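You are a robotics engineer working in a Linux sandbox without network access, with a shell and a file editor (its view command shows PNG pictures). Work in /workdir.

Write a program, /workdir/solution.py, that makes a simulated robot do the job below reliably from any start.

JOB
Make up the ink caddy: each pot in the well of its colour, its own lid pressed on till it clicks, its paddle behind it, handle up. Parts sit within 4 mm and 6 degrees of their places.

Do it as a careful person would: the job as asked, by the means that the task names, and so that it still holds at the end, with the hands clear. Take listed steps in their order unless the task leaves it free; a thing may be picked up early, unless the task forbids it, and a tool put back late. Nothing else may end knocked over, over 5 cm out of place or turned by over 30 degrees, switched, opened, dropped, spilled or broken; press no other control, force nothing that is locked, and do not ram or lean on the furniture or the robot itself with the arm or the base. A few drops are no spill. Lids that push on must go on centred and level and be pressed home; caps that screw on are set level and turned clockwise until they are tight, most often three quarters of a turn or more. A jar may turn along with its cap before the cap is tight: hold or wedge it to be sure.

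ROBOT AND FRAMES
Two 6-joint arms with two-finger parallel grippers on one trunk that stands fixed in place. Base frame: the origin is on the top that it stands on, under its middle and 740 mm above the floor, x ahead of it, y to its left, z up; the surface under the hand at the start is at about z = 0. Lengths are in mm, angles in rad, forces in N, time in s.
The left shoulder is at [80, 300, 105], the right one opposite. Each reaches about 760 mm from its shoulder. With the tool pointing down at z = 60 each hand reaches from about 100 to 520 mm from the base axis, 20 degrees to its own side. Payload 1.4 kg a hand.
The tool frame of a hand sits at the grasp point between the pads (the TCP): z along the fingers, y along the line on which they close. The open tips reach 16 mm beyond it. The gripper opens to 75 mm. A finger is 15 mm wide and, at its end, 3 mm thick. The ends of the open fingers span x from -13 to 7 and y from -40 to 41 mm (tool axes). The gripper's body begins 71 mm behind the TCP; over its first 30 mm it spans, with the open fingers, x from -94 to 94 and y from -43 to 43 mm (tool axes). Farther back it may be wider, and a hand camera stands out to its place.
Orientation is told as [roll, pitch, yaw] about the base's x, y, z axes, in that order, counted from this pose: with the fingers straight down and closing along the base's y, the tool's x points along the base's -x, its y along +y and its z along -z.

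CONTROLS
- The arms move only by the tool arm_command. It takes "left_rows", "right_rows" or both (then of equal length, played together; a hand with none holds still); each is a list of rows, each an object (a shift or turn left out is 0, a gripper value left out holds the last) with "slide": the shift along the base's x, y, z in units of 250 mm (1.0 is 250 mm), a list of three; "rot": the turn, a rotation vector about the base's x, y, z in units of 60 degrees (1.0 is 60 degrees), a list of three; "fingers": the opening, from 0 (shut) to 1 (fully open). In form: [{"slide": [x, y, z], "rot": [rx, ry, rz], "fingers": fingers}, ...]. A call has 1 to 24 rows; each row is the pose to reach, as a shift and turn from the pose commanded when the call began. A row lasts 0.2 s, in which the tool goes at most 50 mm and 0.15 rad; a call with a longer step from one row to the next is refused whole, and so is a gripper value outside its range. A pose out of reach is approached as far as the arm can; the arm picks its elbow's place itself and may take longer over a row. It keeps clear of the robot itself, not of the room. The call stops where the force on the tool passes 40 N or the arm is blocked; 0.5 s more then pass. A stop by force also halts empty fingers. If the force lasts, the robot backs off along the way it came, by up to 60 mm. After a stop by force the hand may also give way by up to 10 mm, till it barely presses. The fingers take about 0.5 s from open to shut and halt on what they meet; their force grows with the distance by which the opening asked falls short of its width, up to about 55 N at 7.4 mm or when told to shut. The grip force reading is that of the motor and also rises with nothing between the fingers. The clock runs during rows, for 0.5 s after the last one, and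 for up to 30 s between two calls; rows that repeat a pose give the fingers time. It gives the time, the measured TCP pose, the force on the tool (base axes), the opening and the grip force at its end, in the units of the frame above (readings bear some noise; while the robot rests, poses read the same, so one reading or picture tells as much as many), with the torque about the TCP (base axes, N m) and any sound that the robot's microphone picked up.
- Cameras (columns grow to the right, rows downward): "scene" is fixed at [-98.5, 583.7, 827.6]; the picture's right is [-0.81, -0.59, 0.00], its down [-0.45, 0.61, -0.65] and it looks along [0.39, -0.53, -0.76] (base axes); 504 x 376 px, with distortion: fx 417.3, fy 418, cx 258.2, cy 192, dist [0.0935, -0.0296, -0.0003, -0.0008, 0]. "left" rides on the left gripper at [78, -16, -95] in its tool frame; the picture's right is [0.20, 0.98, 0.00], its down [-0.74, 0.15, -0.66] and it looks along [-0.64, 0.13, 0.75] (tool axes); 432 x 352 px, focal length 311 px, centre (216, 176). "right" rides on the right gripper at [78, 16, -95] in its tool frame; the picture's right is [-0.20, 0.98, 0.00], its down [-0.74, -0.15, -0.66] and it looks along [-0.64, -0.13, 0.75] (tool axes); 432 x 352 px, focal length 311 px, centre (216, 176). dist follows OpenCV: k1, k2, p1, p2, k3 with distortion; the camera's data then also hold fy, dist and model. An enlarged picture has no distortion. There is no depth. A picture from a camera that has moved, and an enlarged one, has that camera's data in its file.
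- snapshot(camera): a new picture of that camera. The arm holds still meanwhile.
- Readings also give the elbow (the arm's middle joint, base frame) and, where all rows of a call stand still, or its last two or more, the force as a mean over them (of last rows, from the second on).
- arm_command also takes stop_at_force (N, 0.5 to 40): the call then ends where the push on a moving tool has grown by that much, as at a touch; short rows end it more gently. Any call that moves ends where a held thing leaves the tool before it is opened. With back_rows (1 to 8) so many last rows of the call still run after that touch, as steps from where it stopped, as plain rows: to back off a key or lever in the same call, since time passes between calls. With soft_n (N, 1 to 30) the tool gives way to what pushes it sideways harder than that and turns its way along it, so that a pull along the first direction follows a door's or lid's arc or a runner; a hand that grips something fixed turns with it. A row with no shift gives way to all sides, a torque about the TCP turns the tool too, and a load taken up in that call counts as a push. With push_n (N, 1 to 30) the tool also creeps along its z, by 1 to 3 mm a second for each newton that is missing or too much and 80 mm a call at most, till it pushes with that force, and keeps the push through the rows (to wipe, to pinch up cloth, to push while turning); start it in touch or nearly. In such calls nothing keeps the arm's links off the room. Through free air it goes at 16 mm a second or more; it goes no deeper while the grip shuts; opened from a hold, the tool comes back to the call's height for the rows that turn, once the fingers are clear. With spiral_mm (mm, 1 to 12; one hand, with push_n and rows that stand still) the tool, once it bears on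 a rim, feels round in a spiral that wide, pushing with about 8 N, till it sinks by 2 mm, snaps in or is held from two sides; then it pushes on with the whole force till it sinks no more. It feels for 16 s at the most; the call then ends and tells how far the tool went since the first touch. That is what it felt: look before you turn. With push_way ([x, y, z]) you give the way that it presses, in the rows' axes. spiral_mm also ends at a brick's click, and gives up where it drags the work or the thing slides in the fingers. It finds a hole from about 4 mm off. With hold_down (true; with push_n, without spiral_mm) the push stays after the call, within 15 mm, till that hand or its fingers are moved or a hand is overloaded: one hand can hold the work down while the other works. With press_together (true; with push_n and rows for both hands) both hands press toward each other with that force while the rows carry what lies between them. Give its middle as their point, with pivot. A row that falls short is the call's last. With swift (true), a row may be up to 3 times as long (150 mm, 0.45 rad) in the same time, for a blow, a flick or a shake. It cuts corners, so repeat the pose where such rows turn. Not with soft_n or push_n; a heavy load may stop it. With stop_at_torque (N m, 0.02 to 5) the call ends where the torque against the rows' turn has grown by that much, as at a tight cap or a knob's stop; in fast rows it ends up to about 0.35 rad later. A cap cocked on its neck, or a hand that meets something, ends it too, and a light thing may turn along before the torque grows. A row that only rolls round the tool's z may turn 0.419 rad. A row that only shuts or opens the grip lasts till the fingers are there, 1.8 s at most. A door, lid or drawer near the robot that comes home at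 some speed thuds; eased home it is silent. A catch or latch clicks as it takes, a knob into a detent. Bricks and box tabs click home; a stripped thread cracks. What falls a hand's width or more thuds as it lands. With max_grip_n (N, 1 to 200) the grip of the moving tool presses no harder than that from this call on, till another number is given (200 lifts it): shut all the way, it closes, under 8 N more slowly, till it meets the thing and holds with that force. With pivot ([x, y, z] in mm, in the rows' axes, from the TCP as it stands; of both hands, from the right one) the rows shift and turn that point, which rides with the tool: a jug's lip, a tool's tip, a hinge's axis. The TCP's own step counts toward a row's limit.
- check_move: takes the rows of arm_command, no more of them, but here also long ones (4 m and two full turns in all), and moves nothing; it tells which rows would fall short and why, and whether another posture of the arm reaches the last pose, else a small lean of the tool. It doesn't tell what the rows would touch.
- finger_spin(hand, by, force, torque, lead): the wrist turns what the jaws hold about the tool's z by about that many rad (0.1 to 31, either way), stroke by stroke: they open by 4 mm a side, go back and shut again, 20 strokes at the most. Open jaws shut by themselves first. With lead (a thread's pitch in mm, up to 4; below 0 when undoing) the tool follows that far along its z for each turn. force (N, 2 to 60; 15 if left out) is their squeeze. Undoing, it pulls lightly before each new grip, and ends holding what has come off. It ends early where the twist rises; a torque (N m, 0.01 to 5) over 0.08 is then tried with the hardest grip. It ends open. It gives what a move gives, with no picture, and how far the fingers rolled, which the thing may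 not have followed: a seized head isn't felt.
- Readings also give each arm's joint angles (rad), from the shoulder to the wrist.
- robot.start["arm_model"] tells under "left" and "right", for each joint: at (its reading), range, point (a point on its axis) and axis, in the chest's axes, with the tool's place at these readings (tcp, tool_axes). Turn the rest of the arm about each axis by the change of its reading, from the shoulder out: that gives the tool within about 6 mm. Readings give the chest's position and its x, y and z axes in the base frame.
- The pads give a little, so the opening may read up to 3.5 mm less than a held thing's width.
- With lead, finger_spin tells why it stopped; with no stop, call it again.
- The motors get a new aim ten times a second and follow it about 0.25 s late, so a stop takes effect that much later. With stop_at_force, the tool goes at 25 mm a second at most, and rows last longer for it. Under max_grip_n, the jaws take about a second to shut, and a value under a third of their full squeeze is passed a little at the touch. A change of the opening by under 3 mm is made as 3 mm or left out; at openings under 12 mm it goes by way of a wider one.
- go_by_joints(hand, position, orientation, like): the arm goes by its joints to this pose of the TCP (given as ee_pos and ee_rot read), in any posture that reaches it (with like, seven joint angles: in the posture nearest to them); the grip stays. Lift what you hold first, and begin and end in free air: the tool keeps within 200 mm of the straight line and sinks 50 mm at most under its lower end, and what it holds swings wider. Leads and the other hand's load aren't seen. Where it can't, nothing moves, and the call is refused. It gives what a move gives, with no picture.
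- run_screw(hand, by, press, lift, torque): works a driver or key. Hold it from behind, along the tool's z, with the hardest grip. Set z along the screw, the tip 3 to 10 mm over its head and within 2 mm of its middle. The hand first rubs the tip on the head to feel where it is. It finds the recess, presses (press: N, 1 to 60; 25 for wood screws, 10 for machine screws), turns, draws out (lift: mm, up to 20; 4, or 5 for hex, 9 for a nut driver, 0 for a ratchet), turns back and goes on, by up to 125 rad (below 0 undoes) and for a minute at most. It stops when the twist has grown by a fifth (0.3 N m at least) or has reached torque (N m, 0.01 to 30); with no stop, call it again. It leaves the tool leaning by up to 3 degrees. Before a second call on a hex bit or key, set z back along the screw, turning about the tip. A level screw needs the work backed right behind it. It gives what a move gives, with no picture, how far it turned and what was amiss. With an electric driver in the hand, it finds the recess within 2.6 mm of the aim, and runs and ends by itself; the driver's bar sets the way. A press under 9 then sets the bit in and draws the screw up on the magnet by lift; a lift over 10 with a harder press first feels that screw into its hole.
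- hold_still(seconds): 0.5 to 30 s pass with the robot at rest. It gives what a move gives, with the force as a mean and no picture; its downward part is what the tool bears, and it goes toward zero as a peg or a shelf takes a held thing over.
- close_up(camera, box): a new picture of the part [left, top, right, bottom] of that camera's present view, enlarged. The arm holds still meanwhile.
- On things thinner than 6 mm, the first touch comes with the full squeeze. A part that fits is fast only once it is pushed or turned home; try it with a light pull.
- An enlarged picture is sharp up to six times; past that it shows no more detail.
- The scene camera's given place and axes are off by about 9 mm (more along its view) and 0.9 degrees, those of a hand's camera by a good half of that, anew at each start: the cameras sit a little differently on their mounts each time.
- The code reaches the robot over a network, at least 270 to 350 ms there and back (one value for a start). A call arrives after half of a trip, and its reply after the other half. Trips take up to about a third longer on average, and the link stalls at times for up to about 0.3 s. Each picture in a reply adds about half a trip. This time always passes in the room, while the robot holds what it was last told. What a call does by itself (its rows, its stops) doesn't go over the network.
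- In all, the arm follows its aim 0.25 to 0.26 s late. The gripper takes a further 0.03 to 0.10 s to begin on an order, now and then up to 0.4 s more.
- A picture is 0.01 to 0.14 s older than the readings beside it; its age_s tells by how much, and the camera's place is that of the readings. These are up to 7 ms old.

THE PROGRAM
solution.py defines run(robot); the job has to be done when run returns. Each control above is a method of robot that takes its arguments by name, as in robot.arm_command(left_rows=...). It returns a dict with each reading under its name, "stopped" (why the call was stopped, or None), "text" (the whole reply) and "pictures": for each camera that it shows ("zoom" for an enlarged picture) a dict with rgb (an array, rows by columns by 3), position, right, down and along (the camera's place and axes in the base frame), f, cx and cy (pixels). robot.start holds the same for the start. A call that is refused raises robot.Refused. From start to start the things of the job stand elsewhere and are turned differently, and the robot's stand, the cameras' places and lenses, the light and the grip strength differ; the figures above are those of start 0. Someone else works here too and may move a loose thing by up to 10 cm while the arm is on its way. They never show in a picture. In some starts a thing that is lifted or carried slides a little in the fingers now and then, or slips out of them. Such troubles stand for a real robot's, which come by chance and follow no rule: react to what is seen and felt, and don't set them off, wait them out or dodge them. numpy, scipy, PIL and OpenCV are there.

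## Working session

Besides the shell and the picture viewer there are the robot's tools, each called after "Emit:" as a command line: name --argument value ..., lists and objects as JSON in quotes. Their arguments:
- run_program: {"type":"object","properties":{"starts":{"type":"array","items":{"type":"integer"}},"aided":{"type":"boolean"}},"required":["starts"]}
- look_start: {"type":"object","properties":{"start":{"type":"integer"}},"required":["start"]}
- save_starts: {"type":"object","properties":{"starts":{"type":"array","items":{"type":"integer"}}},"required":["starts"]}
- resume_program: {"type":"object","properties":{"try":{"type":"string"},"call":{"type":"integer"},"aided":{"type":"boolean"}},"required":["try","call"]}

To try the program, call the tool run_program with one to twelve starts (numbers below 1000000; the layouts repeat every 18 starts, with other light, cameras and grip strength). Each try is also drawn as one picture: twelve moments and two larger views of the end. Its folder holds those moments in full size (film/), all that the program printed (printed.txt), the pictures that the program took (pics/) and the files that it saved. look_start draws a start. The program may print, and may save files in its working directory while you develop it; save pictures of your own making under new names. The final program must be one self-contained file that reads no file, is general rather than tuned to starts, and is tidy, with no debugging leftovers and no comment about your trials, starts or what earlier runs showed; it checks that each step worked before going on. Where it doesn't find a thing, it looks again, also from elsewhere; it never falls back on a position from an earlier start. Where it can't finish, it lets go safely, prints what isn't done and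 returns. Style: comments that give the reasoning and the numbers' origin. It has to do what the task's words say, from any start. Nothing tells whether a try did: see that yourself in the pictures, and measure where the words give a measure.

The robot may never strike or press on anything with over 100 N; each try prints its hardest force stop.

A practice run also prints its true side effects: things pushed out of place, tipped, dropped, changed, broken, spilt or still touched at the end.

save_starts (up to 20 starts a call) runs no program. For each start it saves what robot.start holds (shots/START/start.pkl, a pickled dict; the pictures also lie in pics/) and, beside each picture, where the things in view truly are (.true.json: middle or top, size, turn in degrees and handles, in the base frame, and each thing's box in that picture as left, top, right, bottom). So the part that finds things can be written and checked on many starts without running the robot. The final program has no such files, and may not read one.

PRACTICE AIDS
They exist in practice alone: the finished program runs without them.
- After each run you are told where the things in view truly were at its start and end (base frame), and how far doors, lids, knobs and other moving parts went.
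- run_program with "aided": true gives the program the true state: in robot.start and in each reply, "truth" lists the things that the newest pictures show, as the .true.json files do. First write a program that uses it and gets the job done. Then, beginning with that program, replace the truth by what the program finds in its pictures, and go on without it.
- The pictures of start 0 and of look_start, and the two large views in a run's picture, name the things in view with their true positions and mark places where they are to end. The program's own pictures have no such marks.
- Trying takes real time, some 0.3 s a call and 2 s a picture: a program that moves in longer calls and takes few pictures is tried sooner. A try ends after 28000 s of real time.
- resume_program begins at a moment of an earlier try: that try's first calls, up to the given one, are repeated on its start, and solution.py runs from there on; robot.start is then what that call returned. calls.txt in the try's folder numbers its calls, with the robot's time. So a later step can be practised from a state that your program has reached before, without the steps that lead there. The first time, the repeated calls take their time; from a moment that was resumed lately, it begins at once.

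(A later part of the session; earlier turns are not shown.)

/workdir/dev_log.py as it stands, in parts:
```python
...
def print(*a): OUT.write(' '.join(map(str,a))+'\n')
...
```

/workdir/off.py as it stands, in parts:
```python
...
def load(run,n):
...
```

```bash
cd /workdir && cat src/e_cell.py
```

```text
# ---------------------------------------------------------------- seeing and getting about

BOARD = 9.0      # the height of the boards on which the parts lie
POCKET = 28.0    # how deep a paddle stands in its holder on the board
CARRY = 80.0     # loads travel this high, over the pots on the board (61) and in the caddy (67)
CLEAR = 14.0     # the room kept on the way; the tool strays by about 6 mm
# How far a thing may seem to be from level and from its height, after calibration.
LEVEL, HEIGHT = 0.007, 1.5
ASKEW = (20, 20, 12, 0.06, 0.06, 0.1)   # how far the caddy may seem off in all six ways before it
# An arm covers its half of the table with looks at these distances and bearings from its foot,
# those straight ahead first. They lie so close because the fingers hide much of each picture.
SWEEP = sorted([(away, turn) for away, step in ((130, 30), (200, 25), (280, 20), (360, 10))
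                for turn in range(-100, 61, 5) if turn % step == 0], key=lambda look: abs(look[1]))


class Cell:
    """Both arms and what is known about the things on the table."""

    def __init__(self, robot):
        self.left, self.right = self.arms = Arm(robot, "left"), Arm(robot, "right")
        self.pots, self.lids, self.paddles = ([kind(colour) for colour in COLOURS]
                                              for kind in (Pot, Lid, Paddle))
        self.parts = self.pots + self.lids + self.paddles
        self.caddy = Caddy(self.parts)

    def known(self, *besides):
        return [thing for thing in [self.caddy] + self.parts
                if thing.local is not None and thing not in besides]

    def fit(self, thing, view, guess, spread, reach=4.0, enlarged=()):
        """A fit of the thing to what the other parts leave in sight of it.

        The pots and lids in the caddy hide much of it, so their edges count as its own.
        """
        def supposed(other):
            if other is thing:
                return guess
            return supposed(other.carrier) @ other.local if isinstance(other.carrier, Thing) else other.pose

        def hides(other, member):
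            near, far = (norm(apply(supposed(one), one.height / 2 * UP) - view.eye) for one in (other, member))
            return member is self.caddy or other.carrier in self.arms or near < far

        sources = []
        for member, at in [(thing, 0), *(thing.cargo().values() if thing is self.caddy else ())]:
            screens = [apply(supposed(other), body) for other in self.known(member, self.caddy)
                       if hides(other, member) for body in other.bodies(1.5)]
            play = 0 if member is thing else 1.0
            sources += [Source(one.screened(screens), member.edges, at, play) for one in (view, *enlarged)]
        fit = Fit(sources, guess, spread, reach)
        if thing is self.caddy:
            fit.resemblance = 1.0
            fit.good = fit.count >= 40 and fit.share > 0.55
        else:
            toward = bearing(view.eye - fit.pose[:3, 3])
            fit.resemblance = sources[0].view.resemblance(thing, fit.pose[None, :3, 3], np.array([toward]))[0]
            fit.good = fit.count >= 20 and fit.resemblance > 0.25 and fit.share > 0.6 - 0.2 * fit.resemblance
        return fit

    def fit_standing(self, thing, view, guess, floor=None, enlarged=()):
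        """A fit of a thing that stands upright on a floor, which is the board or the table if not given."""
        if floor is None:
            # Its size in the picture tells its height to about 2 mm.
            guess = self.fit(thing, view, guess, (15, 15, 8, LEVEL, LEVEL, 1e-4)).pose
            floor = BOARD * (guess[2, 3] > 3)
        lean = 0.04 if isinstance(thing, Paddle) else LEVEL   # a paddle stands loosely
        spread = (10, 10, HEIGHT, lean, lean, 0.05 if thing.turns else 1e-4)
        fit = self.fit(thing, view, upright((*guess[:2, 3], floor), yaw_of(guess)), spread, 4, enlarged)
        fit.floor = floor
        return fit

    def row_yaw(self):
        """The paddles stand edge to edge in a row, which tells their turn better than they do."""
        feet = np.array([paddle.pose[:2, 3] for paddle in self.paddles
                         if paddle.local is not None and not paddle.carrier])
        if len(feet) < 3:
            return None
        return wrap(bearing(np.linalg.svd(feet - feet.mean(0))[2][0]) - np.pi / 2, np.pi)

    def search_caddy(self, view):
        """The caddy's best fit anywhere in a view, or None.

        Its edges tell its whole pose, so this works before calibration too, when the table may
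        seem 20 mm too high or too low.
        """
        fits = []
        for guess in (guess for z in (0.0, -20.0, 20.0) for guess in view.candidates(self.caddy, z)):
            for reach in (12, 7, 4):
                fit = self.fit(self.caddy, view, guess, ASKEW, reach)
                guess = fit.pose
            if fit.count >= 60 and fit.share > 0.6:
                fits.append(fit)
                if fit.share > 0.8:
                    break
        return max(fits, key=lambda fit: fit.count, default=None)

    def search(self, thing, view):
        """The best fit of a part that stands on a board or on the table anywhere in a view, or None."""
        others, fits = self.known(thing), []
        free = view.screened([apply(other.pose, body) for other in others if isinstance(other, Pot)
                              for body in other.bodies(1.5)])
        for guess in free.candidates(thing, BOARD):
            if isinstance(thing, Paddle):
                fit = self.fit_standing(thing, view, upright(guess[:3, 3], self.row_yaw() or 0.0), BOARD)
            else:
                fit = self.fit_standing(thing, view, guess)
            middle = apply(fit.pose, [thing.height / 2 * UP])
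            if (fit.good and fit.visible > 0.65 and fit.share * fit.resemblance > thing.proof
                    and all(other.distance(middle)[0] > thing.width / 4 for other in others)):
                fits.append(fit)
        return max(fits, key=lambda fit: fit.count, default=None)

    def locate_caddy(self, view, enlarged=()):
        """Brings the caddy's pose up to date, if the view shows it where it was or elsewhere."""
        # From one view to the next it may seem 8 mm off, which a wide search takes up first.
        rough = self.fit(self.caddy, view, self.caddy.pose, (10, 10, HEIGHT, LEVEL, LEVEL, 0.02), 12)
        fit = max((self.fit_standing(self.caddy, view, guess, 0.0, enlarged)
                   for guess in (self.caddy.pose, rough.pose)), key=lambda fit: fit.count)
        if not fit.good:
            fit = self.search_caddy(view)
            fit = fit and self.fit_standing(self.caddy, view, fit.pose, 0.0, enlarged)
        if fit and fit.good:
            self.caddy.put(fit.pose)
        return fit and fit.good

    def locate(self, thing, view):
        """Brings a part's pose up to date, if the view shows it where it was or elsewhere."""
        if thing.local is not None:
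            loose = not thing.carrier and not isinstance(thing, Paddle)
            fit = self.fit_standing(thing, view, thing.pose, None if loose else thing.floor)
            if fit.good:
                thing.put(fit.pose, thing.carrier)
                thing.floor = fit.floor
                return True
        sunk, thing.sunk = thing.sunk, POCKET + 3 if isinstance(thing, Paddle) else -1.0
        fit = self.search(thing, view)
        if fit:
            thing.put(fit.pose)
            thing.floor = fit.floor
        else:
            thing.sunk = sunk
        return bool(fit)

    def refresh(self, view, *besides):
        """Follows up the loose things that should be in full view, as they may have been moved."""
        for thing in self.known(self.caddy, *besides):
            corners = view.pixels(apply(thing.pose, np.vstack(thing.bodies())))
            if not thing.carrier and view.sample(view.open, corners[None]).mean() > 0.8:
                self.locate(thing, view)

    def hunt(self, things, first):
        """Looks for parts, round their last places and then everywhere; gives those not found."""
        def visits():
            for shift in ((0, 0), (-70, 0), (0, 80), (0, -80), (70, 0)):
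                for thing in self.known():
                    if thing in things:
                        spot = thing.pose[:2, 3] + shift
                        yield min(self.arms, key=lambda arm: norm(spot - arm.base[:2]) - 200 * (arm is first)), spot
            for arm, (away, turn) in itertools.product((first, self.other(first)), SWEEP):
                yield arm, (arm.base + away * level(rad(turn) * arm.outward))[:2]

        for view in self.views(visits()):
            if any(thing.carrier for thing in things):
                self.locate_caddy(view)
            self.refresh(view, *things)
            things = [thing for thing in things if not self.locate(thing, view)]
            if not things:
                break
        return things

    def room(self, poses, points, *besides):
        """For each tool pose, how far points that ride on the tool stay from the things."""
        cloud = np.vstack([apply(pose, points) for pose in poses])
        gaps = [thing.distance(cloud) for thing in self.known(*besides)]
        return np.min(gaps + [np.full(len(cloud), 99.0)], axis=0).reshape(len(poses), -1).min(1)

    def way(self, arm, goal):
        """The corners of the shortest way to a pose that is in reach and clear of all things, or None."""
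        points = np.vstack([hand_points(opening) for opening in (arm.width, max(arm.width, arm.opening))])
        if arm.load:
            points = np.vstack([points] + [apply(arm.load.local, body) for body in arm.load.bodies(0, 5)])
        ends = start, goal = arm.aimed_pose, goal
        top, at_ends, best = max(start[2, 3], goal[2, 3]), self.room(ends, points, arm.load), (-np.inf, None)
        routes = [[]] if abs(start[2, 3] - goal[2, 3]) < 45 else []
        for rise, pull in sorted(itertools.product((0, 12, 25, 45, 70), (0, 40, 80)), key=sum):
            first, last = (shifted(end, (top + rise - end[2, 3]) * UP - pull * level(yaw_of(end))) for end in ends)
            # A straight way may pass too near to the arm's own foot.
            middle = partway(first, last, 0.5)
            bulge = 180 - arm.reach(middle)
            routes += [[first, last], [first, shifted(middle, bulge * level(arm.heading_to(middle[:3, 3]))), last]][:1 + (bulge > 0)]
        for route in routes:
            corners = [start] + [arm.leaning(corner) for corner in route] + [goal]
            if any(corner is None for corner in corners):
                continue
            poses = [pose for leg in zip(corners, corners[1:]) for pose in between(*leg, 10)]
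            # Right over a thing that is taken or put down there is less room than on the way.
            wanted = [min([CLEAR] + [gap - 1 + 0.3 * norm(pose[:2, 3] - end[:2, 3])
                                     for gap, end in zip(at_ends, ends)]) for pose in poses]
            spare = (self.room(poses, points, arm.load) - wanted).min()
            if spare > best[0] and arm.postures(poses[::2]) is not None:
                best = spare, corners
                if spare >= -2:
                    break
        if best[0] < -6:
            return None
        return [corner for last, corner in zip(best[1], best[1][1:]) if len(between(last, corner, 3)) > 1] or [goal]

    def travel(self, arm, *goals):
        """Goes to the first of these poses to which there is a clear way."""
        for goal in goals:
            way = self.way(arm, goal)
            if way:
                return arm.move(way)
        raise Trouble(f"the {arm.side} hand has no clear way to {goals[-1][:3, 3].round()}")

    def approach(self, arm, pose):
        """Goes to where the camera, which looks ahead, sees what is under a pose."""
        backed = [shifted(pose, up * UP - back * level(yaw_of(pose))) for back, up in ((45, 0), (45, 30), (25, 0))]
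        self.travel(arm, *(goal for goal in backed if arm.solve(goal) is not None), pose)

    def other(self, arm):
        return self.right if arm is self.left else self.left

    def park(self, arm):
        place = np.array([210, 380 * arm.outward, 150])
        if norm(arm.pose[:3, 3] - place) > 30:
            self.travel(arm, tool_pose(place, arm.heading_to(place), rad(10)))

    def overlook(self, arm, spot):
        """A pose on high that has a spot of the table where the fingers leave the picture free.

        A spot near the arm's foot can only be seen from the side.
        """
        spot = np.array([*spot, 150.0])
        lean = lean_of(arm.pose) if arm.load else rad(5)
        for back, turn in ((70, 0), (45, 0), (110, 0), (70, 60), (70, 85), (150, 0)):
            heading = arm.heading_to(spot) + rad(turn) * arm.outward
            pose = arm.leaning(tool_pose(spot - back * level(heading), heading, lean))
            if pose is not None:
                return pose
        return None

    def views(self, visits):
        """A view for each of these visits, an arm and a spot, that can be made."""
        for arm, spot in visits:
            self.park(self.other(arm))
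            arm.opening = arm.opening if arm.load else FULL_OPENING
            pose = self.overlook(arm, spot)
            way = pose is not None and self.way(arm, pose)
            if way:
                arm.move(way)
                yield arm.view(arm.picture())

    def find_caddy(self, arm):
        spots = ((330, 90), (330, 0), (330, 180), (330, -90), (250, 50), (400, 50), (250, -80), (250, 150))
        for view in self.views((arm, (x, y * arm.outward)) for x, y in spots):
            fit = self.search_caddy(view)
            if fit:
                return self.caddy.put(upright(fit.pose[:3, 3] * (1, 1, 0), yaw_of(fit.pose)))
        raise Trouble(f"the {arm.side} camera doesn't find the caddy")

    def calibrate(self, arm):
        """Learns an arm's errors from views of the caddy in which all joints stand differently."""
        for _ in range(3):
            self.find_caddy(arm)
            middle, shots, sightings = self.caddy.pose[:3, 3], [], []
            # From the caddy's middle: back, to the arm's side, up; the turn off the arm's line; lean.
            for back, aside, up, turn, lean in ((60, 80, 150, 0, 5), (40, 50, 140, 40, 5), (80, 0, 115, 40, 25),
                                                (20, 40, 110, 0, 0), (20, -20, 110, 0, 20),
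                                                (30, 30, 115, -35, 10), (90, 0, 115, 15, 0)):
                place = middle + (-back, aside * arm.outward, up)
                pose = arm.leaning(tool_pose(place, arm.heading_to(place) + arm.outward * rad(turn), rad(lean)))
                if pose is not None:
                    self.travel(arm, pose)
                    shots.append((arm.posture, arm.picture()))
            arm.find_fingers([picture for _, picture in shots[::2]])
            mount = arm.mount
            for posture, picture in shots:
                view = arm.view(picture, arm.true_pose(posture))
                fit = self.fit(self.caddy, view, self.caddy.pose, ASKEW, 7)
                fit = fit if fit.share > 0.8 else self.search_caddy(view)
                if fit:
                    sightings.append((posture, inv(view.camera) @ fit.pose, fit.doubt))
                    pose, misses = arm.calibrate(sightings, fit.pose, mount)
                    self.caddy.put(pose)
            # The sightings don't agree if the caddy has been moved meanwhile.
            if len(sightings) >= 5 and misses.max() < 2.5:
                return misses
        raise Trouble(f"the {arm.side} arm's views of the caddy don't agree")

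    def survey(self):
        """Calibrates the arms and finds the parts."""
        for arm in self.arms:
            arm.move([arm.leaning(shifted(arm.pose, 30 * UP))])   # over the tops of the paddles
        self.calibrate(self.left)
        self.hunt(self.pots, self.left)
        seen = self.caddy.pose
        self.calibrate(self.right)
        # Each arm's readings are shifted by up to 15 mm; the caddy ties the right ones to the left.
        gap = seen @ inv(self.caddy.pose)
        if norm(seen[:3, 3] - self.caddy.pose[:3, 3]) < 45 and abs(yaw_of(gap)) < rad(3):
            self.right.stance, self.right.pose = gap @ self.right.stance, gap @ self.right.pose
            self.caddy.put(seen)
        self.hunt(self.paddles + self.lids, self.right)
        yaw = self.row_yaw()
        for paddle in self.known(self.caddy, *self.pots, *self.lids):
            paddle.put(upright(paddle.pose[:3, 3], yaw or 0.0))
```

```bash
cd /workdir && cat src/f_job.py
```

```text
# ---------------------------------------------------------------- the job

GAP = 10.0     # a load is lined up this far over the mouth that it is to enter
STEADY = 480   # farther from its foot than this, an arm lands a millimetre or two off
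# Leaning gives reach, and lifts the fingers' base over the paddles. Past 30 degrees the fingers
# hide a paddle's blade from the camera.
LEANS = rad([10, 14, 18, 22, 26, 30, 5, 0])


class Berth:
    """A place for a thing, on a carrier or on the table, that takes in `depth` mm of it."""

    def __init__(self, carrier, place, depth, yaw=np.pi / 2):
        self.carrier, self.local, self.depth = carrier, upright(place, yaw), depth

    @property
    def pose(self):
        return self.carrier.pose @ self.local if self.carrier else self.local

    def take(self, thing):
        thing.carrier, thing.local = self.carrier, self.local
        thing.floor = self.local[2, 3] + (self.carrier.floor if self.carrier else 0)
        thing.sunk = self.depth if self.depth and not isinstance(thing, Lid) else -1.0


def grip_on(thing, lean):
    """The tool's pose in the frame of the thing that it takes.

    The pads' lowest corner stands 5 mm short of the thing's axis, so that they bear on a line.
    """
    pose = tool_pose((0, 0, 0), 0.0, lean)
    return shifted(pose, (-5, 0, thing.tips) - apply(pose, (7, 0, 16)))


def hold_of(arm):
    """The tool's pose in the frame of its load's berth.

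    The tool keeps its lean for as long as that leaves the load within its slant of upright.
    """
    held, slant = inv(arm.load.local), arm.load.slant
    return frame(turn=(0, np.clip(lean_of(held) - lean_of(arm.aimed_pose), -slant, slant), 0)) @ held


class Job(Cell):
    """The steps of the job. `origin` is where the last load was taken from."""

    def __init__(self, robot):
        super().__init__(robot)
        self.failures, self.clicked, self.origin = (Trouble, robot.Refused), set(), None

    def berth(self, thing):
        caddy = self.caddy
        x = caddy.station(thing.colour)
        if isinstance(thing, Pot):
            return Berth(caddy, (x, caddy.WELL_Y, caddy.DECK - caddy.WELL), caddy.WELL)
        if isinstance(thing, Lid):
            return Berth(self.pots[self.lids.index(thing)], (0, 0, 41), 11.0)
        return Berth(caddy, (x, caddy.SLOT_Y, caddy.RAIL - caddy.SLOT), caddy.SLOT)

    def is_home(self, thing):
        """Whether a part is in its berth, which then holds it to within 2 mm and 4 degrees."""
        berth = self.berth(thing)
        return (thing.carrier is berth.carrier and norm((thing.local - berth.local)[:3, 3]) < 9
                and (thing in self.clicked or not isinstance(thing, Lid)))

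    def heading(self, arm, thing, pose, grip, spare=0.06):
        """The heading from which the hand best reaches a thing at a pose and over it, or None."""
        place, line = pose[:3, 3], arm.heading_to(pose[:3, 3])
        own = [part for part in self.known(self.caddy) if norm(part.pose[:2, 3] - place[:2]) < 10]
        points, options = hand_points(thing.width + 16), []
        for turn in [wrap(yaw_of(pose) - line, np.pi)] if thing.turns else rad(np.arange(-90, 91, 10)):
            way = [upright((*place[:2], z), line + turn) @ grip for z in np.linspace(place[2], CARRY, 5)]
            if all(arm.solve(tool, spare=spare) is not None for tool in way[::4]):
                room = self.room(way, points, self.caddy, thing, *own).min()
                # Room comes first; each rad of turn off the arm's line is worth 3 mm of it.
                if room > 50 * spare - 1:
                    options.append((min(room, 10) - 3 * abs(turn), line + turn))
        return max(options)[1] if options else None

    def lean_for(self, arm, thing, *poses):
        """The least lean with which an arm can hold a thing at all these poses, or None."""
        for lean in LEANS:
            if all(self.heading(arm, thing, pose, grip_on(thing, lean)) is not None for pose in poses):
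                return lean
        return None

    def relays(self, thing):
        """Places at which one arm can leave a thing for the other: free slots, or the table."""
        if isinstance(thing, Paddle):
            slots = [self.berth(paddle) for paddle in self.paddles]
            return [slot for slot in slots if self.room([slot.pose], [20 * UP], self.caddy, thing)[0] > 15]
        spots = [Berth(None, (x, y, 0), 0.0) for x in (190, 170, 150) for y in (0, -50, 50)]
        return [spot for spot in spots if self.room([spot.pose], [10 * UP], thing)[0] > 70]

    def route(self, thing, berth):
        """The arm that takes the thing next, its lean, and where it puts the thing.

        A plan has one leg, or a leg for each arm if that spares them a long stretch.
        """
        def effort(plan):
            stretch = max(arm.reach(end.pose) for arm, *ends in plan for end in ends)
            return max(stretch, STEADY), len(plan), stretch

        plans = [[(arm, thing, berth)] for arm in self.arms]
        plans += [[(arm, thing, relay), (self.other(arm), relay, berth)] for relay in self.relays(thing)
                  if norm((relay.pose - thing.pose)[:2, 3]) > 20 for arm in self.arms]
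        for plan in sorted(plans, key=effort):
            leans = [self.lean_for(arm, thing, start.pose, stop.pose) for arm, start, stop in plan]
            if None not in leans:
                return plan[0][0], leans[0], plan[0][2]
        raise Trouble(f"the arms can't take the {thing} to its place")

    def pick(self, arm, thing, lean):
        """Looks at a part from afar and from close by, takes it, and lifts it."""
        self.park(self.other(arm))
        grip, arm.opening = grip_on(thing, lean), thing.width + 18

        def tool(lift=0.0):
            # A paddle leans in its holder, so its handle counts, not its foot.
            x, y, _ = apply(thing.pose, (thing.tips + 10) * UP)
            return upright((x, y, thing.pose[2, 3] + lift), heading) @ grip

        def stays():
            planned, view = tool(), arm.view(arm.picture())
            if thing.carrier:
                self.locate_caddy(view)
            self.refresh(view, thing)
            if not self.locate(thing, view):
                raise Trouble(f"the {thing} isn't seen where it was")
            return norm(tool()[:3, 3] - planned[:3, 3]) < 12

        clear = thing.height - thing.tips + 10
        for _ in range(3):
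            heading = self.heading(arm, thing, thing.pose, grip, 0.0)
            if heading is None:
                raise Trouble(f"the {arm.side} hand can't get at the {thing}")
            self.approach(arm, tool(CARRY - thing.floor))
            if stays():
                arm.move([tool(max(clear, CARRY - thing.floor)), tool(clear)], 14)
                if stays():
                    break
        else:
            raise Trouble(f"the {thing} doesn't stay in place")
        if norm(arm.pose[:2, 3] - tool()[:2, 3]) > 2:
            arm.settle(tool(clear), (0, 0, 0), 1.5)
        arm.move([tool()], 8, 2.5)
        arm.grip(0.0)
        # The pads give, so the opening reads up to 3.5 mm less than the thing's width.
        if not -5 < arm.width - thing.width < 3:
            arm.grip(thing.width + 18)
            arm.move([tool(clear)], 8)
            raise Trouble(f"the {arm.side} hand has missed the {thing}")
        self.origin = Berth(thing.carrier, thing.local[:3, 3], max(0, thing.sunk), yaw_of(thing.local))
        arm.load, thing.carrier, thing.local, thing.sunk = thing, arm, inv(grip), -1.0
        arm.resync()
        start = arm.aimed_pose
        arm.move([shifted(start, (self.origin.depth + 6) * UP)], 6)
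        arm.move([shifted(start, (CARRY - thing.floor) * UP)], 12)

    def sight_load(self, arm, view, enlarged):
        """Measures how the thing sits in the hand. The pads fix its side and roll, little else."""
        thing, pivot = arm.load, frame((arm.load.tips + 8) * UP)
        best = self.fit(thing, view, thing.pose, (4, 0.7, 4, 0.012, thing.slant / 2, 0.005), 3, enlarged)
        enough = 1.15 * best.count
        # It may have slid or swung in the fingers; that is believed if it fits clearly better.
        for drop, pitch in itertools.product((0, -4, 5, 12), (0, 0.08, -0.08)) if best.share < 0.85 else ():
            guess = shifted(thing.pose @ pivot @ frame(turn=(0, pitch, 0)) @ inv(pivot), -drop * UP)
            fit = self.fit(thing, view, guess, (5, 0.7, 5, 0.012, 0.1, 0.005), 3, enlarged)
            if fit.count > enough:
                best, enough = fit, fit.count
        if best.share < 0.5 or best.count < 18:
            raise Trouble(f"the {thing} isn't seen in the {arm.side} hand")
        thing.put(best.pose, arm)
        return best

    def sight(self, arm, berth):
        """Measures the load and its berth in the same picture; tells whether the berth is seen."""
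        thing, view, enlarged = arm.load, arm.view(arm.picture()), []
        if isinstance(thing, Paddle):
            # Only its width tells how far off the blade is, and that takes an enlarged picture.
            enlarged = [arm.view(arm.picture(apply(thing.pose, [-12 * UP, 50 * UP])))]
        self.sight_load(arm, view, enlarged)
        if berth.carrier and not self.locate_caddy(view, enlarged):
            return False
        if isinstance(berth.carrier, Pot):
            # The lid hides most of its pot, which has less than a millimetre of play in the well.
            pot, middle = berth.carrier, self.berth(berth.carrier).pose
            fit = self.fit(pot, view, middle, (0.8, 0.8, 0.2, 0.003, 0.003, 1e-4), 2)
            pot.put(fit.pose if fit.share > 0.6 else middle, self.caddy)
        return True

    def place(self, arm, berth):
        """Carries the load to a berth, lines it up by sight, puts it in and lets go."""
        thing = arm.load

        def tool(lift, nudge=0.0):
            return upright(berth.pose[:3, 3] + lift * UP + nudge * level(heading), heading) @ hold_of(arm)

        # A picture tells least about the way along the line of sight, so further goes shift that way.
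        hover, nudges = berth.depth + GAP, [0, 0, 1.5, -1.5]
        for _ in range(6):
            heading = self.heading(arm, thing, berth.pose, hold_of(arm), -0.05)
            if heading is None:
                raise Trouble(f"the {arm.side} hand can't reach the place for the {thing}")
            planned, high = berth.pose[:3, 3], CARRY - berth.pose[2, 3]
            self.approach(arm, tool(high))
            if not self.sight(arm, berth):
                self.find_caddy(arm)
                continue
            if norm(berth.pose[:3, 3] - planned) > 12:
                continue
            if thing.turns:
                heading += wrap(yaw_of(berth.pose) - heading, np.pi)
            arm.move([tool(high), tool(hover + 12)], 12)
            for _ in range(4):
                arm.settle(tool(hover, nudges[0]), thing.local[:3, 3], 0.6)
                seen = self.sight(arm, berth)
                miss = norm((arm.pose - tool(hover, nudges[0]))[:2] @ thing.local[:, 3])
                if not seen or miss > 12 or miss < 0.8 and tilt_of(thing.pose) < thing.slant + rad(1):
                    break
            if seen and miss < 2:
                if self.insert(arm, berth):
                    return self.release(arm, berth)
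                nudges.append(nudges.pop(0))
            arm.move([shifted(arm.aimed_pose, (CARRY - apply(arm.aimed_pose, thing.local[:3, 3])[2]) * UP)], 8)
        raise Trouble(f"the {thing} doesn't go into its place")

    def insert(self, arm, berth):
        """Lowers the lined-up load straight into its berth; tells whether it has gone home.

        The arm is soft, about 0.55 N for each mm that it is held up, and that sets the force.
        """
        thing, start, height = arm.load, arm.aimed_pose, (arm.load.pose - berth.pose)[2, 3]
        arm.clicked = False

        def lower(depth, step):
            arm.glide([shifted(start, -(height + depth) * UP)], step)
            return (thing.pose - berth.pose)[2, 3]

        if berth.depth and lower(16 - berth.depth, 3) > berth.depth - 6 and not arm.clicked:
            print(f"the {thing} has met the rim of its place")
            return False
        if not isinstance(berth.carrier, Pot):
            return lower(3, 3) < 4 or lower(12, 3) < 4
        # A lid clicks at about 12 N; 49 mm give a good twice that.
        for depth in range(13, 50, 4):
            if not arm.clicked:
                lower(depth, 1.5)
        if arm.clicked:
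            self.clicked.add(thing)
        return arm.clicked

    def release(self, arm, berth):
        thing, held, arm.load = arm.load, arm.pose, None
        berth.take(thing)
        arm.play([arm.posture] * 2)   # so that the hand doesn't drop as it opens
        arm.grip(thing.width + 10)
        arm.move([shifted(held, (thing.height - thing.tips + 12) * UP)], 8)

    def let_go(self):
        """Puts a load back where it was taken, or at a relay; failing that, down where the hand is."""
        for arm in self.arms:
            for berth in [self.origin] + self.relays(arm.load) if arm.load else ():
                if arm.load:
                    self.attempt(self.place, arm, berth)
            if arm.load:
                self.attempt(arm.glide, [shifted(arm.aimed_pose, -arm.load.pose[2, 3] * UP)], 3, stop_at_force=8)
            if arm.load:
                self.attempt(self.release, arm, Berth(None, arm.load.pose[:3, 3], 0.0))

    def attempt(self, step, *args, **options):
        """Does a step; tells whether it has worked, and prints why not."""
        try:
            step(*args, **options)
        except self.failures as failure:
            print(failure)
            return False
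        return True

    def carry(self, thing, arm, lean, stop):
        try:
            self.pick(arm, thing, lean)
            self.place(arm, stop)
        except Slip:
            # Over a berth it has most likely dropped into that; the next look will tell.
            for berth in (self.origin, stop):
                if norm((thing.pose - berth.pose)[:2, 3]) < 10:
                    berth.take(thing)
            raise

    def check(self, things, arm):
        """Looks where parts are. Those that are home sit more exactly than a picture tells."""
        for thing in self.hunt(things, arm):
            print(f"the {thing} isn't found")
            thing.carrier = thing.local = None
        for thing in filter(self.is_home, things):
            self.berth(thing).take(thing)

    def bring(self, thing):
        """Takes a part to its place. After each go, good or bad, a look tells where it is."""
        for _ in range(6):
            if thing.local is None or self.is_home(thing):
                return
            arm, lean, stop = self.route(thing, self.berth(thing))
            if not self.attempt(self.carry, thing, arm, lean, stop):
                self.let_go()
            self.check([thing], arm)

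    def work(self):
        """Pots, then lids, then paddles, as on the leaflet; then a look at the whole.

        The farthest places come first: their parts may need a halt on the way, in a free slot.
        """
        for things, arm in ((self.pots, self.left), (self.lids, self.right), (self.paddles, self.right)):
            pairs = sorted(zip(things, self.pots), key=lambda pair: -arm.reach(self.berth(pair[1]).pose))
            for thing, pot in pairs:
                if things is not self.lids or self.is_home(pot):
                    self.attempt(self.bring, thing)
        bare = [pot for pot, lid in zip(self.pots, self.lids) if lid.carrier is not pot]
        self.check(bare + self.lids + self.paddles, self.right)

    def undone(self):
        return [thing for thing in self.parts if not self.is_home(thing)]


def run(robot):
    job = Job(robot)
    if job.attempt(job.survey):
        for _ in range(2):
            if job.undone():
                job.attempt(job.work)
    job.let_go()
    for arm in job.arms:
        job.attempt(job.park, arm)
    undone = ", ".join(map(str, job.undone()))
    print(f"not done: {undone}" if undone else "the caddy is made up")
```

```bash
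cd /workdir && cat dev_log.py dev6.py summ.py off.py t23.py t24.py mock2.py build.py
```

```text
import pickle,time,os,traceback,sys
OUT=open('log.txt','w',buffering=1)
def print(*a): OUT.write(' '.join(map(str,a))+'\n')
from PIL import Image
np.set_printoptions(suppress=True,precision=1,linewidth=200)
CAP=900
class Spy:
    def __init__(s,robot): s.r=robot;s.start=robot.start;s.Refused=robot.Refused;s.n=0;s.keys=None;s.loud=False
    def __getattr__(s,name):
        def call(**k):
            if s.n>=CAP: raise SystemError('call cap')
            r=getattr(s.r,name)(**k);s.n+=1;s.last=r
            if name=='arm_command':
                s.keys=s.keys or set(r)
                extra={x:r[x] for x in r if x not in s.keys and 'allow a turn' not in x and 'mean force' not in x}
                side='left' if 'left_rows' in k else 'right'
                if r['stopped'] or extra: print(f'  #{s.n} stopped',r['stopped'],extra)
                if s.loud: print(f'  #{s.n}',side,'pos',np.array(r[side+'_ee_pos']),'F',np.array(r[side+'_wrist_force']),'w',r[side+'_gripper_width'],r[side+'_gripper_force'])
                odd=[l for l in r['text'].split('\n') if not l.startswith(('left_','right_','t:','chest')) and 'allow a turn' not in l]
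                if odd and s.odd!=odd: print(f'  #{s.n} text',odd)
                s.odd=odd
            return r
        return call
    odd=None
SPY=[None];SHOTS=[];FITS=[]
def pose_txt(P): return f"{P[:3,3]} tilt {np.degrees(turn_of(inv(upright(0,yaw_of(P)))@P))[:2]} yaw {np.degrees(yaw_of(P)):.1f}"
def spy_on(cls,name,after):
    old=getattr(cls,name)
    def new(self,*a,**k):
        out=old(self,*a,**k);after(self,out,*a);return out
    setattr(cls,name,new)
def _fit(self,fit,thing,view,*a):
    self.lastfit=fit
    if not SHOTS or SHOTS[-1][0] is not view.rgb: flush();SHOTS.append([view.rgb,view,{},SPY[0].n])
    old=SHOTS[-1][2].get(str(thing))
    if fit.good or not old or not old[0].good: SHOTS[-1][2][str(thing)]=(fit,thing.edges(apply(inv(fit.pose),view.eye))[0])
def flush():
    while SHOTS:
        rgb,view,fits,n=SHOTS.pop();im=cv2.resize((255*rgb**.8*(.7+.3*view.open[...,None])).astype('uint8'),None,fx=2,fy=2,interpolation=cv2.INTER_CUBIC)
        for name,(fit,pts) in fits.items():
            for u in view.pixels(apply(fit.pose,pts))*2: cv2.circle(im,tuple(np.clip(u,-9,9999).astype(int)),1,(0,255,0) if fit.good else (255,0,255),-1)
        cv2.putText(im,str(n),(5,22),0,.8,(255,255,0),2);os.makedirs('ov',exist_ok=True);Image.fromarray(im).save(f'ov/{n:03d}.jpg',quality=85)
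def ftxt(f): return f"[{f.count} {f.share:.2f} r{f.resemblance:.2f} v{f.visible:.2f}]"
spy_on(Cell,'fit',_fit)
spy_on(Cell,'calibrate',lambda s,m,a:print('calib',a.side,m,np.degrees(a.offsets),a.mount[:3,3],'z',a.stance[2,3].round(1),pose_txt(s.caddy.pose),'#',SPY[0].n))
spy_on(Cell,'hunt',lambda s,left,things,a:print('hunt #',SPY[0].n,'missing',[str(t) for t in left],[f'{t} {t.pose[:3,3]} {t.floor:.0f}' for t in things if t.local is not None]))
spy_on(Job,'route',lambda s,o,t,b:print(f'== {t} #{SPY[0].n}',o[0].side,round(np.degrees(o[1])),'direct' if o[2] is b else 'RELAY',o[2].pose[:3,3]))
def _load(s,o,a,v,e):
    SHOTS[-1][2][str(a.load)]=(o,a.load.edges(apply(inv(o.pose),v.eye))[0]);o.good=True
    print(f'  load #{SPY[0].n}',ftxt(o),'in hand',a.load.local[:3,3],pose_txt(a.load.pose))
spy_on(Job,'sight_load',_load)
spy_on(Cell,'locate_caddy',lambda s,o,v,*e:print(f'  caddy',o,ftxt(s.lastfit),pose_txt(s.caddy.pose)))
spy_on(Job,'sight',lambda s,o,a,b:print(f'  miss',(a.load.pose-b.pose)[:3,3],ftxt(s.lastfit) if isinstance(b.carrier,Pot) else ''))
spy_on(Job,'insert',lambda s,o,a,b:print(f'  insert #{SPY[0].n}',o,(a.load.pose-b.pose)[:3,3],'aim',(a.aimed_pose-a.pose)[:3,3],'F',np.array(SPY[0].last[a.side+'_wrist_force'])))
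spy_on(Cell,'locate',lambda s,o,t,v:(t.carrier or not o) and t.local is not None and print(f'  locate #{SPY[0].n}',t,o,ftxt(s.lastfit),(t.pose-s.berth(t).pose)[:3,3] if t.carrier else ''))
spy_on(Arm,'grip',lambda s,o,w:print(f'  grip #{SPY[0].n}',w,'->',s.width,o[s.side+'_gripper_force'],'at',s.pose[:3,3]))
_move=Arm.move
def move(s,corners,*a):
    try: return _move(s,corners,*a)
    except Trouble as e:
        print(f'  held #{SPY[0].n}',(s.pose-corners[-1])[:3,3],'F',np.array(SPY[0].last[s.side+'_wrist_force']),'lean',np.degrees(lean_of(s.pose)).round(),'yaw',np.degrees(yaw_of(s.pose)).round());raise
Arm.move=move
spy_on(Arm,'settle',lambda s,o,g,p,t:print(f'  settle #{SPY[0].n}',apply(s.pose,p)-apply(g,p)))
def save(job,name):
    robots=[a.robot for a in job.arms]
    for a in job.arms: a.robot=None
    job.robot=None;job.lastfit=None
    pickle.dump(state(job),open(name,'wb'))
    for a,r in zip(job.arms,robots): a.robot=r
    job.robot=robots[0]
def state(job):
    th=[job.caddy]+job.parts;ref=lambda x:None if x is None else ('a',job.arms.index(x)) if x in job.arms else ('t',th.index(x))
    return dict(n=SPY[0].n,things=[{**t.__dict__,'carrier':ref(t.carrier),'parts':None,'berth':None} for t in th],arms=[{**a.__dict__,'load':ref(a.load)} for a in job.arms])
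def restore(robot,name):
    S=pickle.load(open(name,'rb'));now=robot.start;robot.start=pickle.load(open(os.path.dirname(name)+'/start.pkl','rb'));job=Job(robot);robot.n=S['n']
    th=[job.caddy]+job.parts;ref=lambda x:x and (job.arms if x[0]=='a' else th)[x[1]]
    for t,d in zip(th,S['things']): t.__dict__.update(d);t.carrier=ref(d['carrier'])
    for a,d in zip(job.arms,S['arms']): a.__dict__.update(d);a.load=ref(d['load']);a.robot=robot
    return job
def begin(robot,resume=None):
    SPY[0]=robot=Spy(robot)
    JOB[0]=job=restore(robot,resume) if resume else Job(robot)
    pickle.dump(robot.start,open('start.pkl','wb'))
    return job
def mark(job): save(job,f'at{SPY[0].n}.pkl')
JOB=[None]
def _pic(arm,pic,*a):
    os.makedirs('views',exist_ok=True)
    S=state(JOB[0]);S['arms']=[{**d,'robot':None} for d in S['arms']]
    pickle.dump(dict(S,pic=pic,side=arm.side,truth=SPY[0].last.get('truth')),open(f'views/{SPY[0].n:03d}.pkl','wb'))
spy_on(Arm,'picture',_pic)
_run=run
_Job=Job
def run(robot):
    global Job
    job=begin(robot);Job=lambda r:job
    try: _run(SPY[0])
    except BaseException: traceback.print_exc(file=OUT)
    print('END',SPY[0].n);flush()
import sys,re,glob
for run in sys.argv[1:]:
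  for d in sorted(glob.glob('runs/'+run)):
    L=open(d+'/log.txt').read().split('\n');print('##',d[5:]);seg=[]
    for l in L:
        if l.startswith('=='): seg.append([l])
        elif seg: seg[-1].append(l)
    last=None
    for s in seg:
        h=s[0].split();ins=[re.sub(r'\s+',' ',l.split('aim')[0][10:]) for l in s if l.startswith('  insert')]
        odd=[re.sub(r'the |\[.*?\]','',l)[:60] for l in s[1:] if l and not l.startswith((' ','hunt'))]+[l[:90] for l in s if 'stopped' in l and "'snap'" not in l or l.startswith('hunt') and 'missing []' not in l]
        line=f"{h[1]} {h[2]} {h[3]} {h[4][0]}{h[5]}{'*' if h[6]=='RELAY' else ''} s{sum(l.startswith('  miss') for l in s)} {' '.join(ins)} {'; '.join(dict.fromkeys(odd))}"
        key=re.sub(r'#\d+','',line)
        if key!=last: print(line[:230])
        last=key
"""offline: load a saved view with the job state"""
import os,sys
os.makedirs('/tmp/off',exist_ok=True);HERE=os.getcwd();os.chdir('/tmp/off')
exec(open('/workdir/core.py').read()+open('/workdir/dev_log.py').read());os.chdir(HERE)
import builtins;print=builtins.print
class R:
    Refused=Exception
def load(run,n):
    r=R();r.start=None;SPY[0]=s=Spy(r);s.start=None
    S=pickle.load(open(f'/workdir/runs/{run}/views/{n:03d}.pkl','rb'))
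    s.start=pickle.load(open(f'/workdir/runs/{run}/start.pkl','rb'));job=Job(s);s.n=n
    th=[job.caddy]+job.parts;ref=lambda x:x and (job.arms if x[0]=='a' else th)[x[1]]
    for t,d in zip(th,S['things']): t.__dict__.update({k:v for k,v in d.items() if k not in ('parts','berth')});t.carrier=ref(d['carrier'])
    for a,d in zip(job.arms,S['arms']): a.__dict__.update(d);a.load=ref(d['load']);a.robot=s
    arm=getattr(job,S['side']);JOB[0]=job
    return job,arm,arm.view(S['pic'])
from data import *
import re
def T(run,n):
    S=pickle.load(open(f'runs/{run}/views/{n:03d}.pkl','rb'));return {t['name']:t for t in S['truth'] or []}
def picks(run,kind):
    L=open(f'runs/{run}/log.txt').read().split('\n');ns=sorted(int(os.path.basename(f)[:-4]) for f in glob.glob(f'runs/{run}/views/*.pkl'))
    for i,l in enumerate(L):
        if l.startswith('=='): cur=l.split()
        m=re.match(r'  grip #(\d+) 0.0',l)
        if m and cur[2]==kind:
            n=int(m[1]);yield cur,max(k for k in ns if k<n),min(k for k in ns if k>n),L[i+1:i+12]
if __name__=='__main__':
  for run in sorted(glob.glob('runs/'+sys.argv[1])):
    run=run[5:]
    for cur,a,b,L in picks(run,'paddle'):
        name=cur[1]+' ink paddle';t0=T(run,a).get(name);t1=T(run,b+1).get(name) or T(run,b).get(name)
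        job,arm,v=load(run,a);th=job.paddles[COLOURS.index(cur[1])]
        if th.floor>10: continue
        job.locate(th,v);nom=inv(grip_on(th,rad(float(cur[5]))))[:3,3]
        ld=[l for l in L if l.startswith('  load')]
        m=re.search(r'\[(.*?)\] in hand \[(.*?)\]',ld[-1]) if ld else None
        print(run[9:],cur[1],cur[5],a,'tilt0',t0 and t0['tilt'],'est',pose_txt(th.pose).split('tilt')[1],ftxt(job.lastfit),'| tilt1',t1 and t1['tilt'],m and m[1][:8],m and np.array(m[2].split(),float)-nom)
from t23 import *
def pitch(P): return np.degrees(np.arctan2(P[:3,2]@level(yaw_of(P)),P[2,2]))
def best(job,th,v,sunk,z=()):
    th.sunk=sunk;fs=[]
    for p,dx in itertools.product((0,.06,-.06),(0,5,-5)):
        g=upright((*th.pose[:2,3],th.floor),yaw_of(th.pose))@frame((dx,0,0),(0,p,0))
        fs.append(job.fit(th,v,g,(10,10,HEIGHT,.03,.05,.005),4))
    return fs
if __name__=='__main__':
  for run in sorted(glob.glob('runs/'+sys.argv[1])):
    run=run[5:]
    for cur,a,b,L in picks(run,'paddle'):
        name=cur[1]+' ink paddle';t0=T(run,a).get(name)
        job,arm,v=load(run,a);th=job.paddles[COLOURS.index(cur[1])]
        if th.floor>10: continue
        out=''
        for n in (a-2,a):
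            job,arm,v=load(run,n);th=job.paddles[COLOURS.index(cur[1])]
            fs=best(job,th,v,29.);f=max(fs,key=lambda f:f.count);out+=f' | {fs[0].count} {max(x.count for x in fs[::3])} {f.count} {f.share:.2f} p {pitch(f.pose):.1f} z {f.pose[2,3]:.1f}'
        ns=sorted(int(os.path.basename(f)[:-4]) for f in glob.glob(f'runs/{run}/views/*.pkl'));k=[n for n in ns if n>b+1][2]
        j2,a2,_=load(run,k);ph=np.degrees(lean_of(inv(a2.load.local)))-float(cur[5]) if a2.load else np.nan
        print(run[9:],cur[1],cur[5],a,'tilt',t0['tilt'],f'hand {ph:.1f}',out)
from mock import *
Mock.Refused=ValueError
import sys,time
for n in (map(int,sys.argv[1:]) if sys.argv[1:] else range(18)):
    r=Mock(n);c=Job(r);r.attach(c);T=truth(n);t0=time.time()
    for a in c.arms: a.move([a.leaning(shifted(a.pose,30*UP))])
    for t in [c.caddy]+c.parts:
        P=tpose(t,T)
        if P is None: continue
        t.put(P);t.floor=P[2,3]
        if isinstance(t,Paddle): t.sunk=31
    c.sight=c.locate=c.locate_caddy=lambda *a:True;c.refresh=lambda *a:None
    def ins(a,b,i=c.insert): r=i(a,b);c.clicked.add(a.load);return True
    c.insert=ins
    for a in c.arms:
        a.view=lambda *k:None
        def grip(o,a=a,g=a.grip): g(o);a.width=max(a.width,cur.width)
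        a.grip=grip
        def read(r,a=a,g=a.read): g(r);a.width=max(a.width,a.load.width if a.load else 0)
        a.read=read
    out=[];route=c.route
    def rt(t,b):
        x=route(t,b);out[-1]+=f" {x[0].side[0]}{np.degrees(x[1]):.0f}";return x
    c.route=rt
    for group,arm in ((c.pots,c.left),(c.lids,c.right),(c.paddles,c.right)):
        for cur in sorted(group,key=lambda t:-norm(c.berth(c.pots[COLOURS.index(t.colour)]).pose[:3,3]-arm.base)):
            if cur.local is None or isinstance(cur,Lid) and c.berth(cur).carrier.carrier is None: continue
            out.append(cur.colour[:3])
            try: c.bring(cur)
            except Trouble as e:
                out[-1]+=f' !!{e}'
                for a in c.arms: a.load=None
                cur.put(c.berth(cur).pose,c.berth(cur).carrier)
        out.append('\n')
    print(n,c.caddy.pose[:2,3],r.calls,r.rows,round(time.time()-t0),'\n',','.join(out))
import sys,glob
parts=[open(f).read() for f in sorted(glob.glob('/workdir/src/*.py'))]
text=''.join(parts)
open('/workdir/core.py','w').write(text)
for extra in sys.argv[1:]: text+='\n\n'+open(extra).read()
open('/workdir/solution.py','w').write(text)
print(text.count('\n'),'lines')
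```

```bash
cd /workdir && ls runs | tail -8 && ls runs/028_start7 && python3 summ.py '028_start7' | head -40; grep -n "white paddle" runs/028_start7/log.txt | head
```

```text
026_start3
027_start3
028_start1
028_start11
028_start13
028_start3
028_start4
028_start7
calls.txt
film
film.png
log.txt
ov
pics
printed.txt
solution.py
start.pkl
views
## 028_start7
black pot #56 l10* s3 78 True [ 0.5 -0.8 2.3]  
black pot #83 r10 s3 109 True [-0.5 0.2 -0.7]  
white pot #114 l10* s2 133 True [ 0.6 -0.4 2.3]  
white pot #138 r10 s3 164 True [-0.3 -0.1 -0.2]  
red pot #169 l14 s3 196 True [-1.4 0.3 -0.6]  
yellow pot #201 l10 s0  yellow pot has slipped out of left hand;   #210 stopped stopped in row 5 (left hand): the held thing left the tool; the commanded p;   #210 text ['stopped in row 5 (left hand): the held thing left the tool;
yellow pot #212 l10 s3 233 True [ 1.2 0.1 -0.6]  
blue pot #238 l10 s3 262 True [ 0.1 0.9 -0.6]  
blue lid #267 r10* s2 290 True [-0.3 -1.4 3.5]  
blue lid #295 l10 s3 321 True [-0.7 0.3 1.3]  
yellow lid #326 r10 s0  yellow lid isn't seen where it was
yellow lid #333 r10 s0  right hand was held up on its way to 
yellow lid #346 r10 s3 376 True [-0.3 0.1 -0.1]  
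red lid #381 r10 s4 410 True [-0.8 -0.6 0.7]  
white lid #415 r10 s7 438 False [ 0.1 0.6 11.8]  458 True [-1.4 -0.9 1.1]  white lid has met rim of its place
black lid #463 r10 s3 486 True [-0.1 0.2 -0.1]  
blue paddle #491 r26* s3 515 True [ 0.8 -0.4 -1. ]  
blue paddle #520 l22 s2 541 True [ 1. 0. -0.]  
yellow paddle #546 r26 s4 576 True [-1.2 0.8 1.1]  
red paddle #581 r18 s3 612 True [ 2.4 -0.4 -4.2]  red paddle isn't seen in right hand
red paddle #617 r18 s2 638 True [1.9 0.6 0.5]  
white paddle #643 r10 s1  white paddle isn't seen in right hand; right hand can't reach place for white paddle; right hand has no clear way to ; arms can't take black paddle to its place;   #675 stopped stopped in row 3 (right han
white paddle #757 l18 s0  right hand has no clear way to ; arms can't take black paddle to its place; not done: white paddle, black paddle; END 757
5:hunt # 56 missing [] ['blue paddle [ 393.9 -427.5    7.9] 9', 'yellow paddle [ 393.1 -292.4    8.5] 9', 'red paddle [ 392.5 -380.4    8.4] 9', 'white paddle [ 394.1 -472.7    8.6] 9', 'black paddle [ 410.  -339.     8.7] 9', 'blue lid [ 315.1 -459.7    7.4] 9', 'yellow lid [ 321.  -302.9    8.1] 9', 'red lid [ 238.  -339.9    8.3] 9', 'white lid [ 315.3 -381.3    8. ] 9', 'black lid [ 237.8 -421.5    7.1] 9']
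271:  locate #465 white paddle False [11 0.48 r0.16 v0.41] 
382:== white paddle #643 right 10 direct [425.8 -97.1  14.6]
384:the white paddle isn't seen in the right hand
385:the white paddle isn't seen in the right hand
389:the right hand can't reach the place for the white paddle
390:the right hand can't reach the place for the white paddle
394:  locate #681 white paddle False [1 0.03 r0.31 v0.57] 
395:  locate #683 white paddle False [17 0.30 r0.21 v1.00] 
396:  locate #685 white paddle False [10 0.18 r0.32 v1.00] 
```

```bash
cd /workdir && cat data.py mock.py | head -90; python3 -c "
import json
for t in json.load(open('shots/7/pics/000_scene.true.json')) if __import__('os').path.exists('shots/7/pics/000_scene.true.json') else []: print(t)
" | cut -c1-250 | head -30; ls shots/7 shots/7/pics
```

```text
from off import *
import glob
def name_of(t): return 'ink caddy' if isinstance(t,Caddy) else f"{t.colour} "+{Pot:'ink pot',Lid:'pot lid',Paddle:'ink paddle'}[type(t)]
def sweep_views(pattern='024_*'):
    for run in sorted(glob.glob('/workdir/runs/'+pattern)):
        run=os.path.basename(run);log=open(f'/workdir/runs/{run}/log.txt').read().split('\n')
        starts=[int(l.split('#')[-1]) for l in log if l.startswith('calib')];ends=[int(l.split()[1]) for l in log if l.startswith('swept')]
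        for a,b in zip(starts,ends):
            for f in sorted(glob.glob(f'/workdir/runs/{run}/views/*.pkl')):
                if a<int(f[-7:-4])<=b: yield run,int(f[-7:-4])
TR={}
def truth_of(run):
    if run not in TR:
        TR[run]={}
        for f in sorted(glob.glob(f'/workdir/runs/{run}/views/*.pkl')):
            for t in pickle.load(open(f,'rb'))['truth'] or []: TR[run][t['name']]=t
    return TR[run]
def true_poses(run,job):
    T=truth_of(run);P=lambda t:upright((*t['centre'][:2],t['foot_top_z'][0]),rad(t['yaw']))
    G=job.caddy.pose@inv(P(T['ink caddy']))
    return {t:G@P(T[name_of(t)])@upright(0,np.pi/2) for t in job.parts if name_of(t) in T}
from core import *
import pickle,json,glob
np.set_printoptions(suppress=True,precision=2,linewidth=200)
class Mock:
    def __init__(s,n):
        s.start=pickle.load(open(f'/workdir/shots/{n}/start.pkl','rb'));s.r=dict(s.start);s.calls=0;s.rows=0
    def attach(s,c):
        s.arms={a.side:a for a in c.arms};s.cmd={a.side:a.command.copy() for a in c.arms};s.q={a.side:a.posture.copy() for a in c.arms}
    def arm_command(s,**k):
        side='left' if 'left_rows' in k else 'right';a=s.arms[side];C=s.cmd[side];last=C;s.calls+=1
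        for row in k[side+'_rows']:
            P=frame(C[:3,3]+250*np.array(row['slide']),np.array(row['rot'])*np.pi/3)@shifted(C,-C[:3,3]);s.rows+=1
            assert norm(P[:3,3]-last[:3,3])<50 and norm(turn_of(P@inv(last)))<.15
            last=P;q=a.inverse(P,s.q[side]+1e-3)
            assert q is not None,('unreachable row',side,P[:3,3])
            s.q[side]=np.clip(s.q[side],q-LAG,q+LAG)
        s.cmd[side]=last;T=a.forward(s.q[side])
        s.r[side+'_ee_pos']=T[:3,3];s.r[side+'_ee_rot']=Rotation.from_matrix((T@frame(turn=(0,np.pi,0)))[:3,:3]).as_euler('xyz')
        s.r[side+'_joint angles']=np.insert(s.q[side],2,0);s.r[side+'_gripper_width']=75*row['fingers'];s.r['stopped']=None
        return dict(s.r)
    def snapshot(s,camera): return s.start
def truth(n):
    out={}
    for f in glob.glob(f'/workdir/shots/{n}/pics/*.true.json'):
        for t in json.load(open(f))['things']: out[t['name']]=t
    return out
def tname(t): return 'ink caddy' if isinstance(t,Caddy) else t.colour+{Pot:' ink pot',Lid:' pot lid',Paddle:' ink paddle'}[type(t)]
def tpose(t,T):
    x=T.get(tname(t))
    return x and upright((*x['centre'][:2],x['foot_top_z'][0]),rad(x['yaw'])+(np.pi/2 if isinstance(t,Paddle) else 0))
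if __name__=='__main__':
  for n in range(18):
    r=Mock(n);c=Cell(r);r.attach(c);T=truth(n)
    for a in c.arms: a.move(a.leaning(shifted(a.pose,30*UP)))
    for a in c.arms: c.park(a)
    class F: pose=tpose(c.caddy,T);share=.9;doubt=np.eye(6)*1e-6
    c.search=c.fit=lambda *a:F
    for a in c.arms:
        a.find_fingers=lambda p:None;a.calibrate=lambda s,p:(p,len(s))
        print(c.calibrate(a),end=' ')
        for spot in ((200,0),(300,300),(380,330),(300,430),(380,450),(230,300)): c.overlook(a,(spot[0],spot[1]*a.outward))
        c.park(a)
    print(n,r.calls,r.rows,len(T))
time_s
things
shots/7:
pics
start.pkl

shots/7/pics:
000_left.json
000_left.png
000_left.true.json
000_right.json
000_right.png
000_right.true.json
000_scene.json
000_scene.png
000_scene.true.json
```

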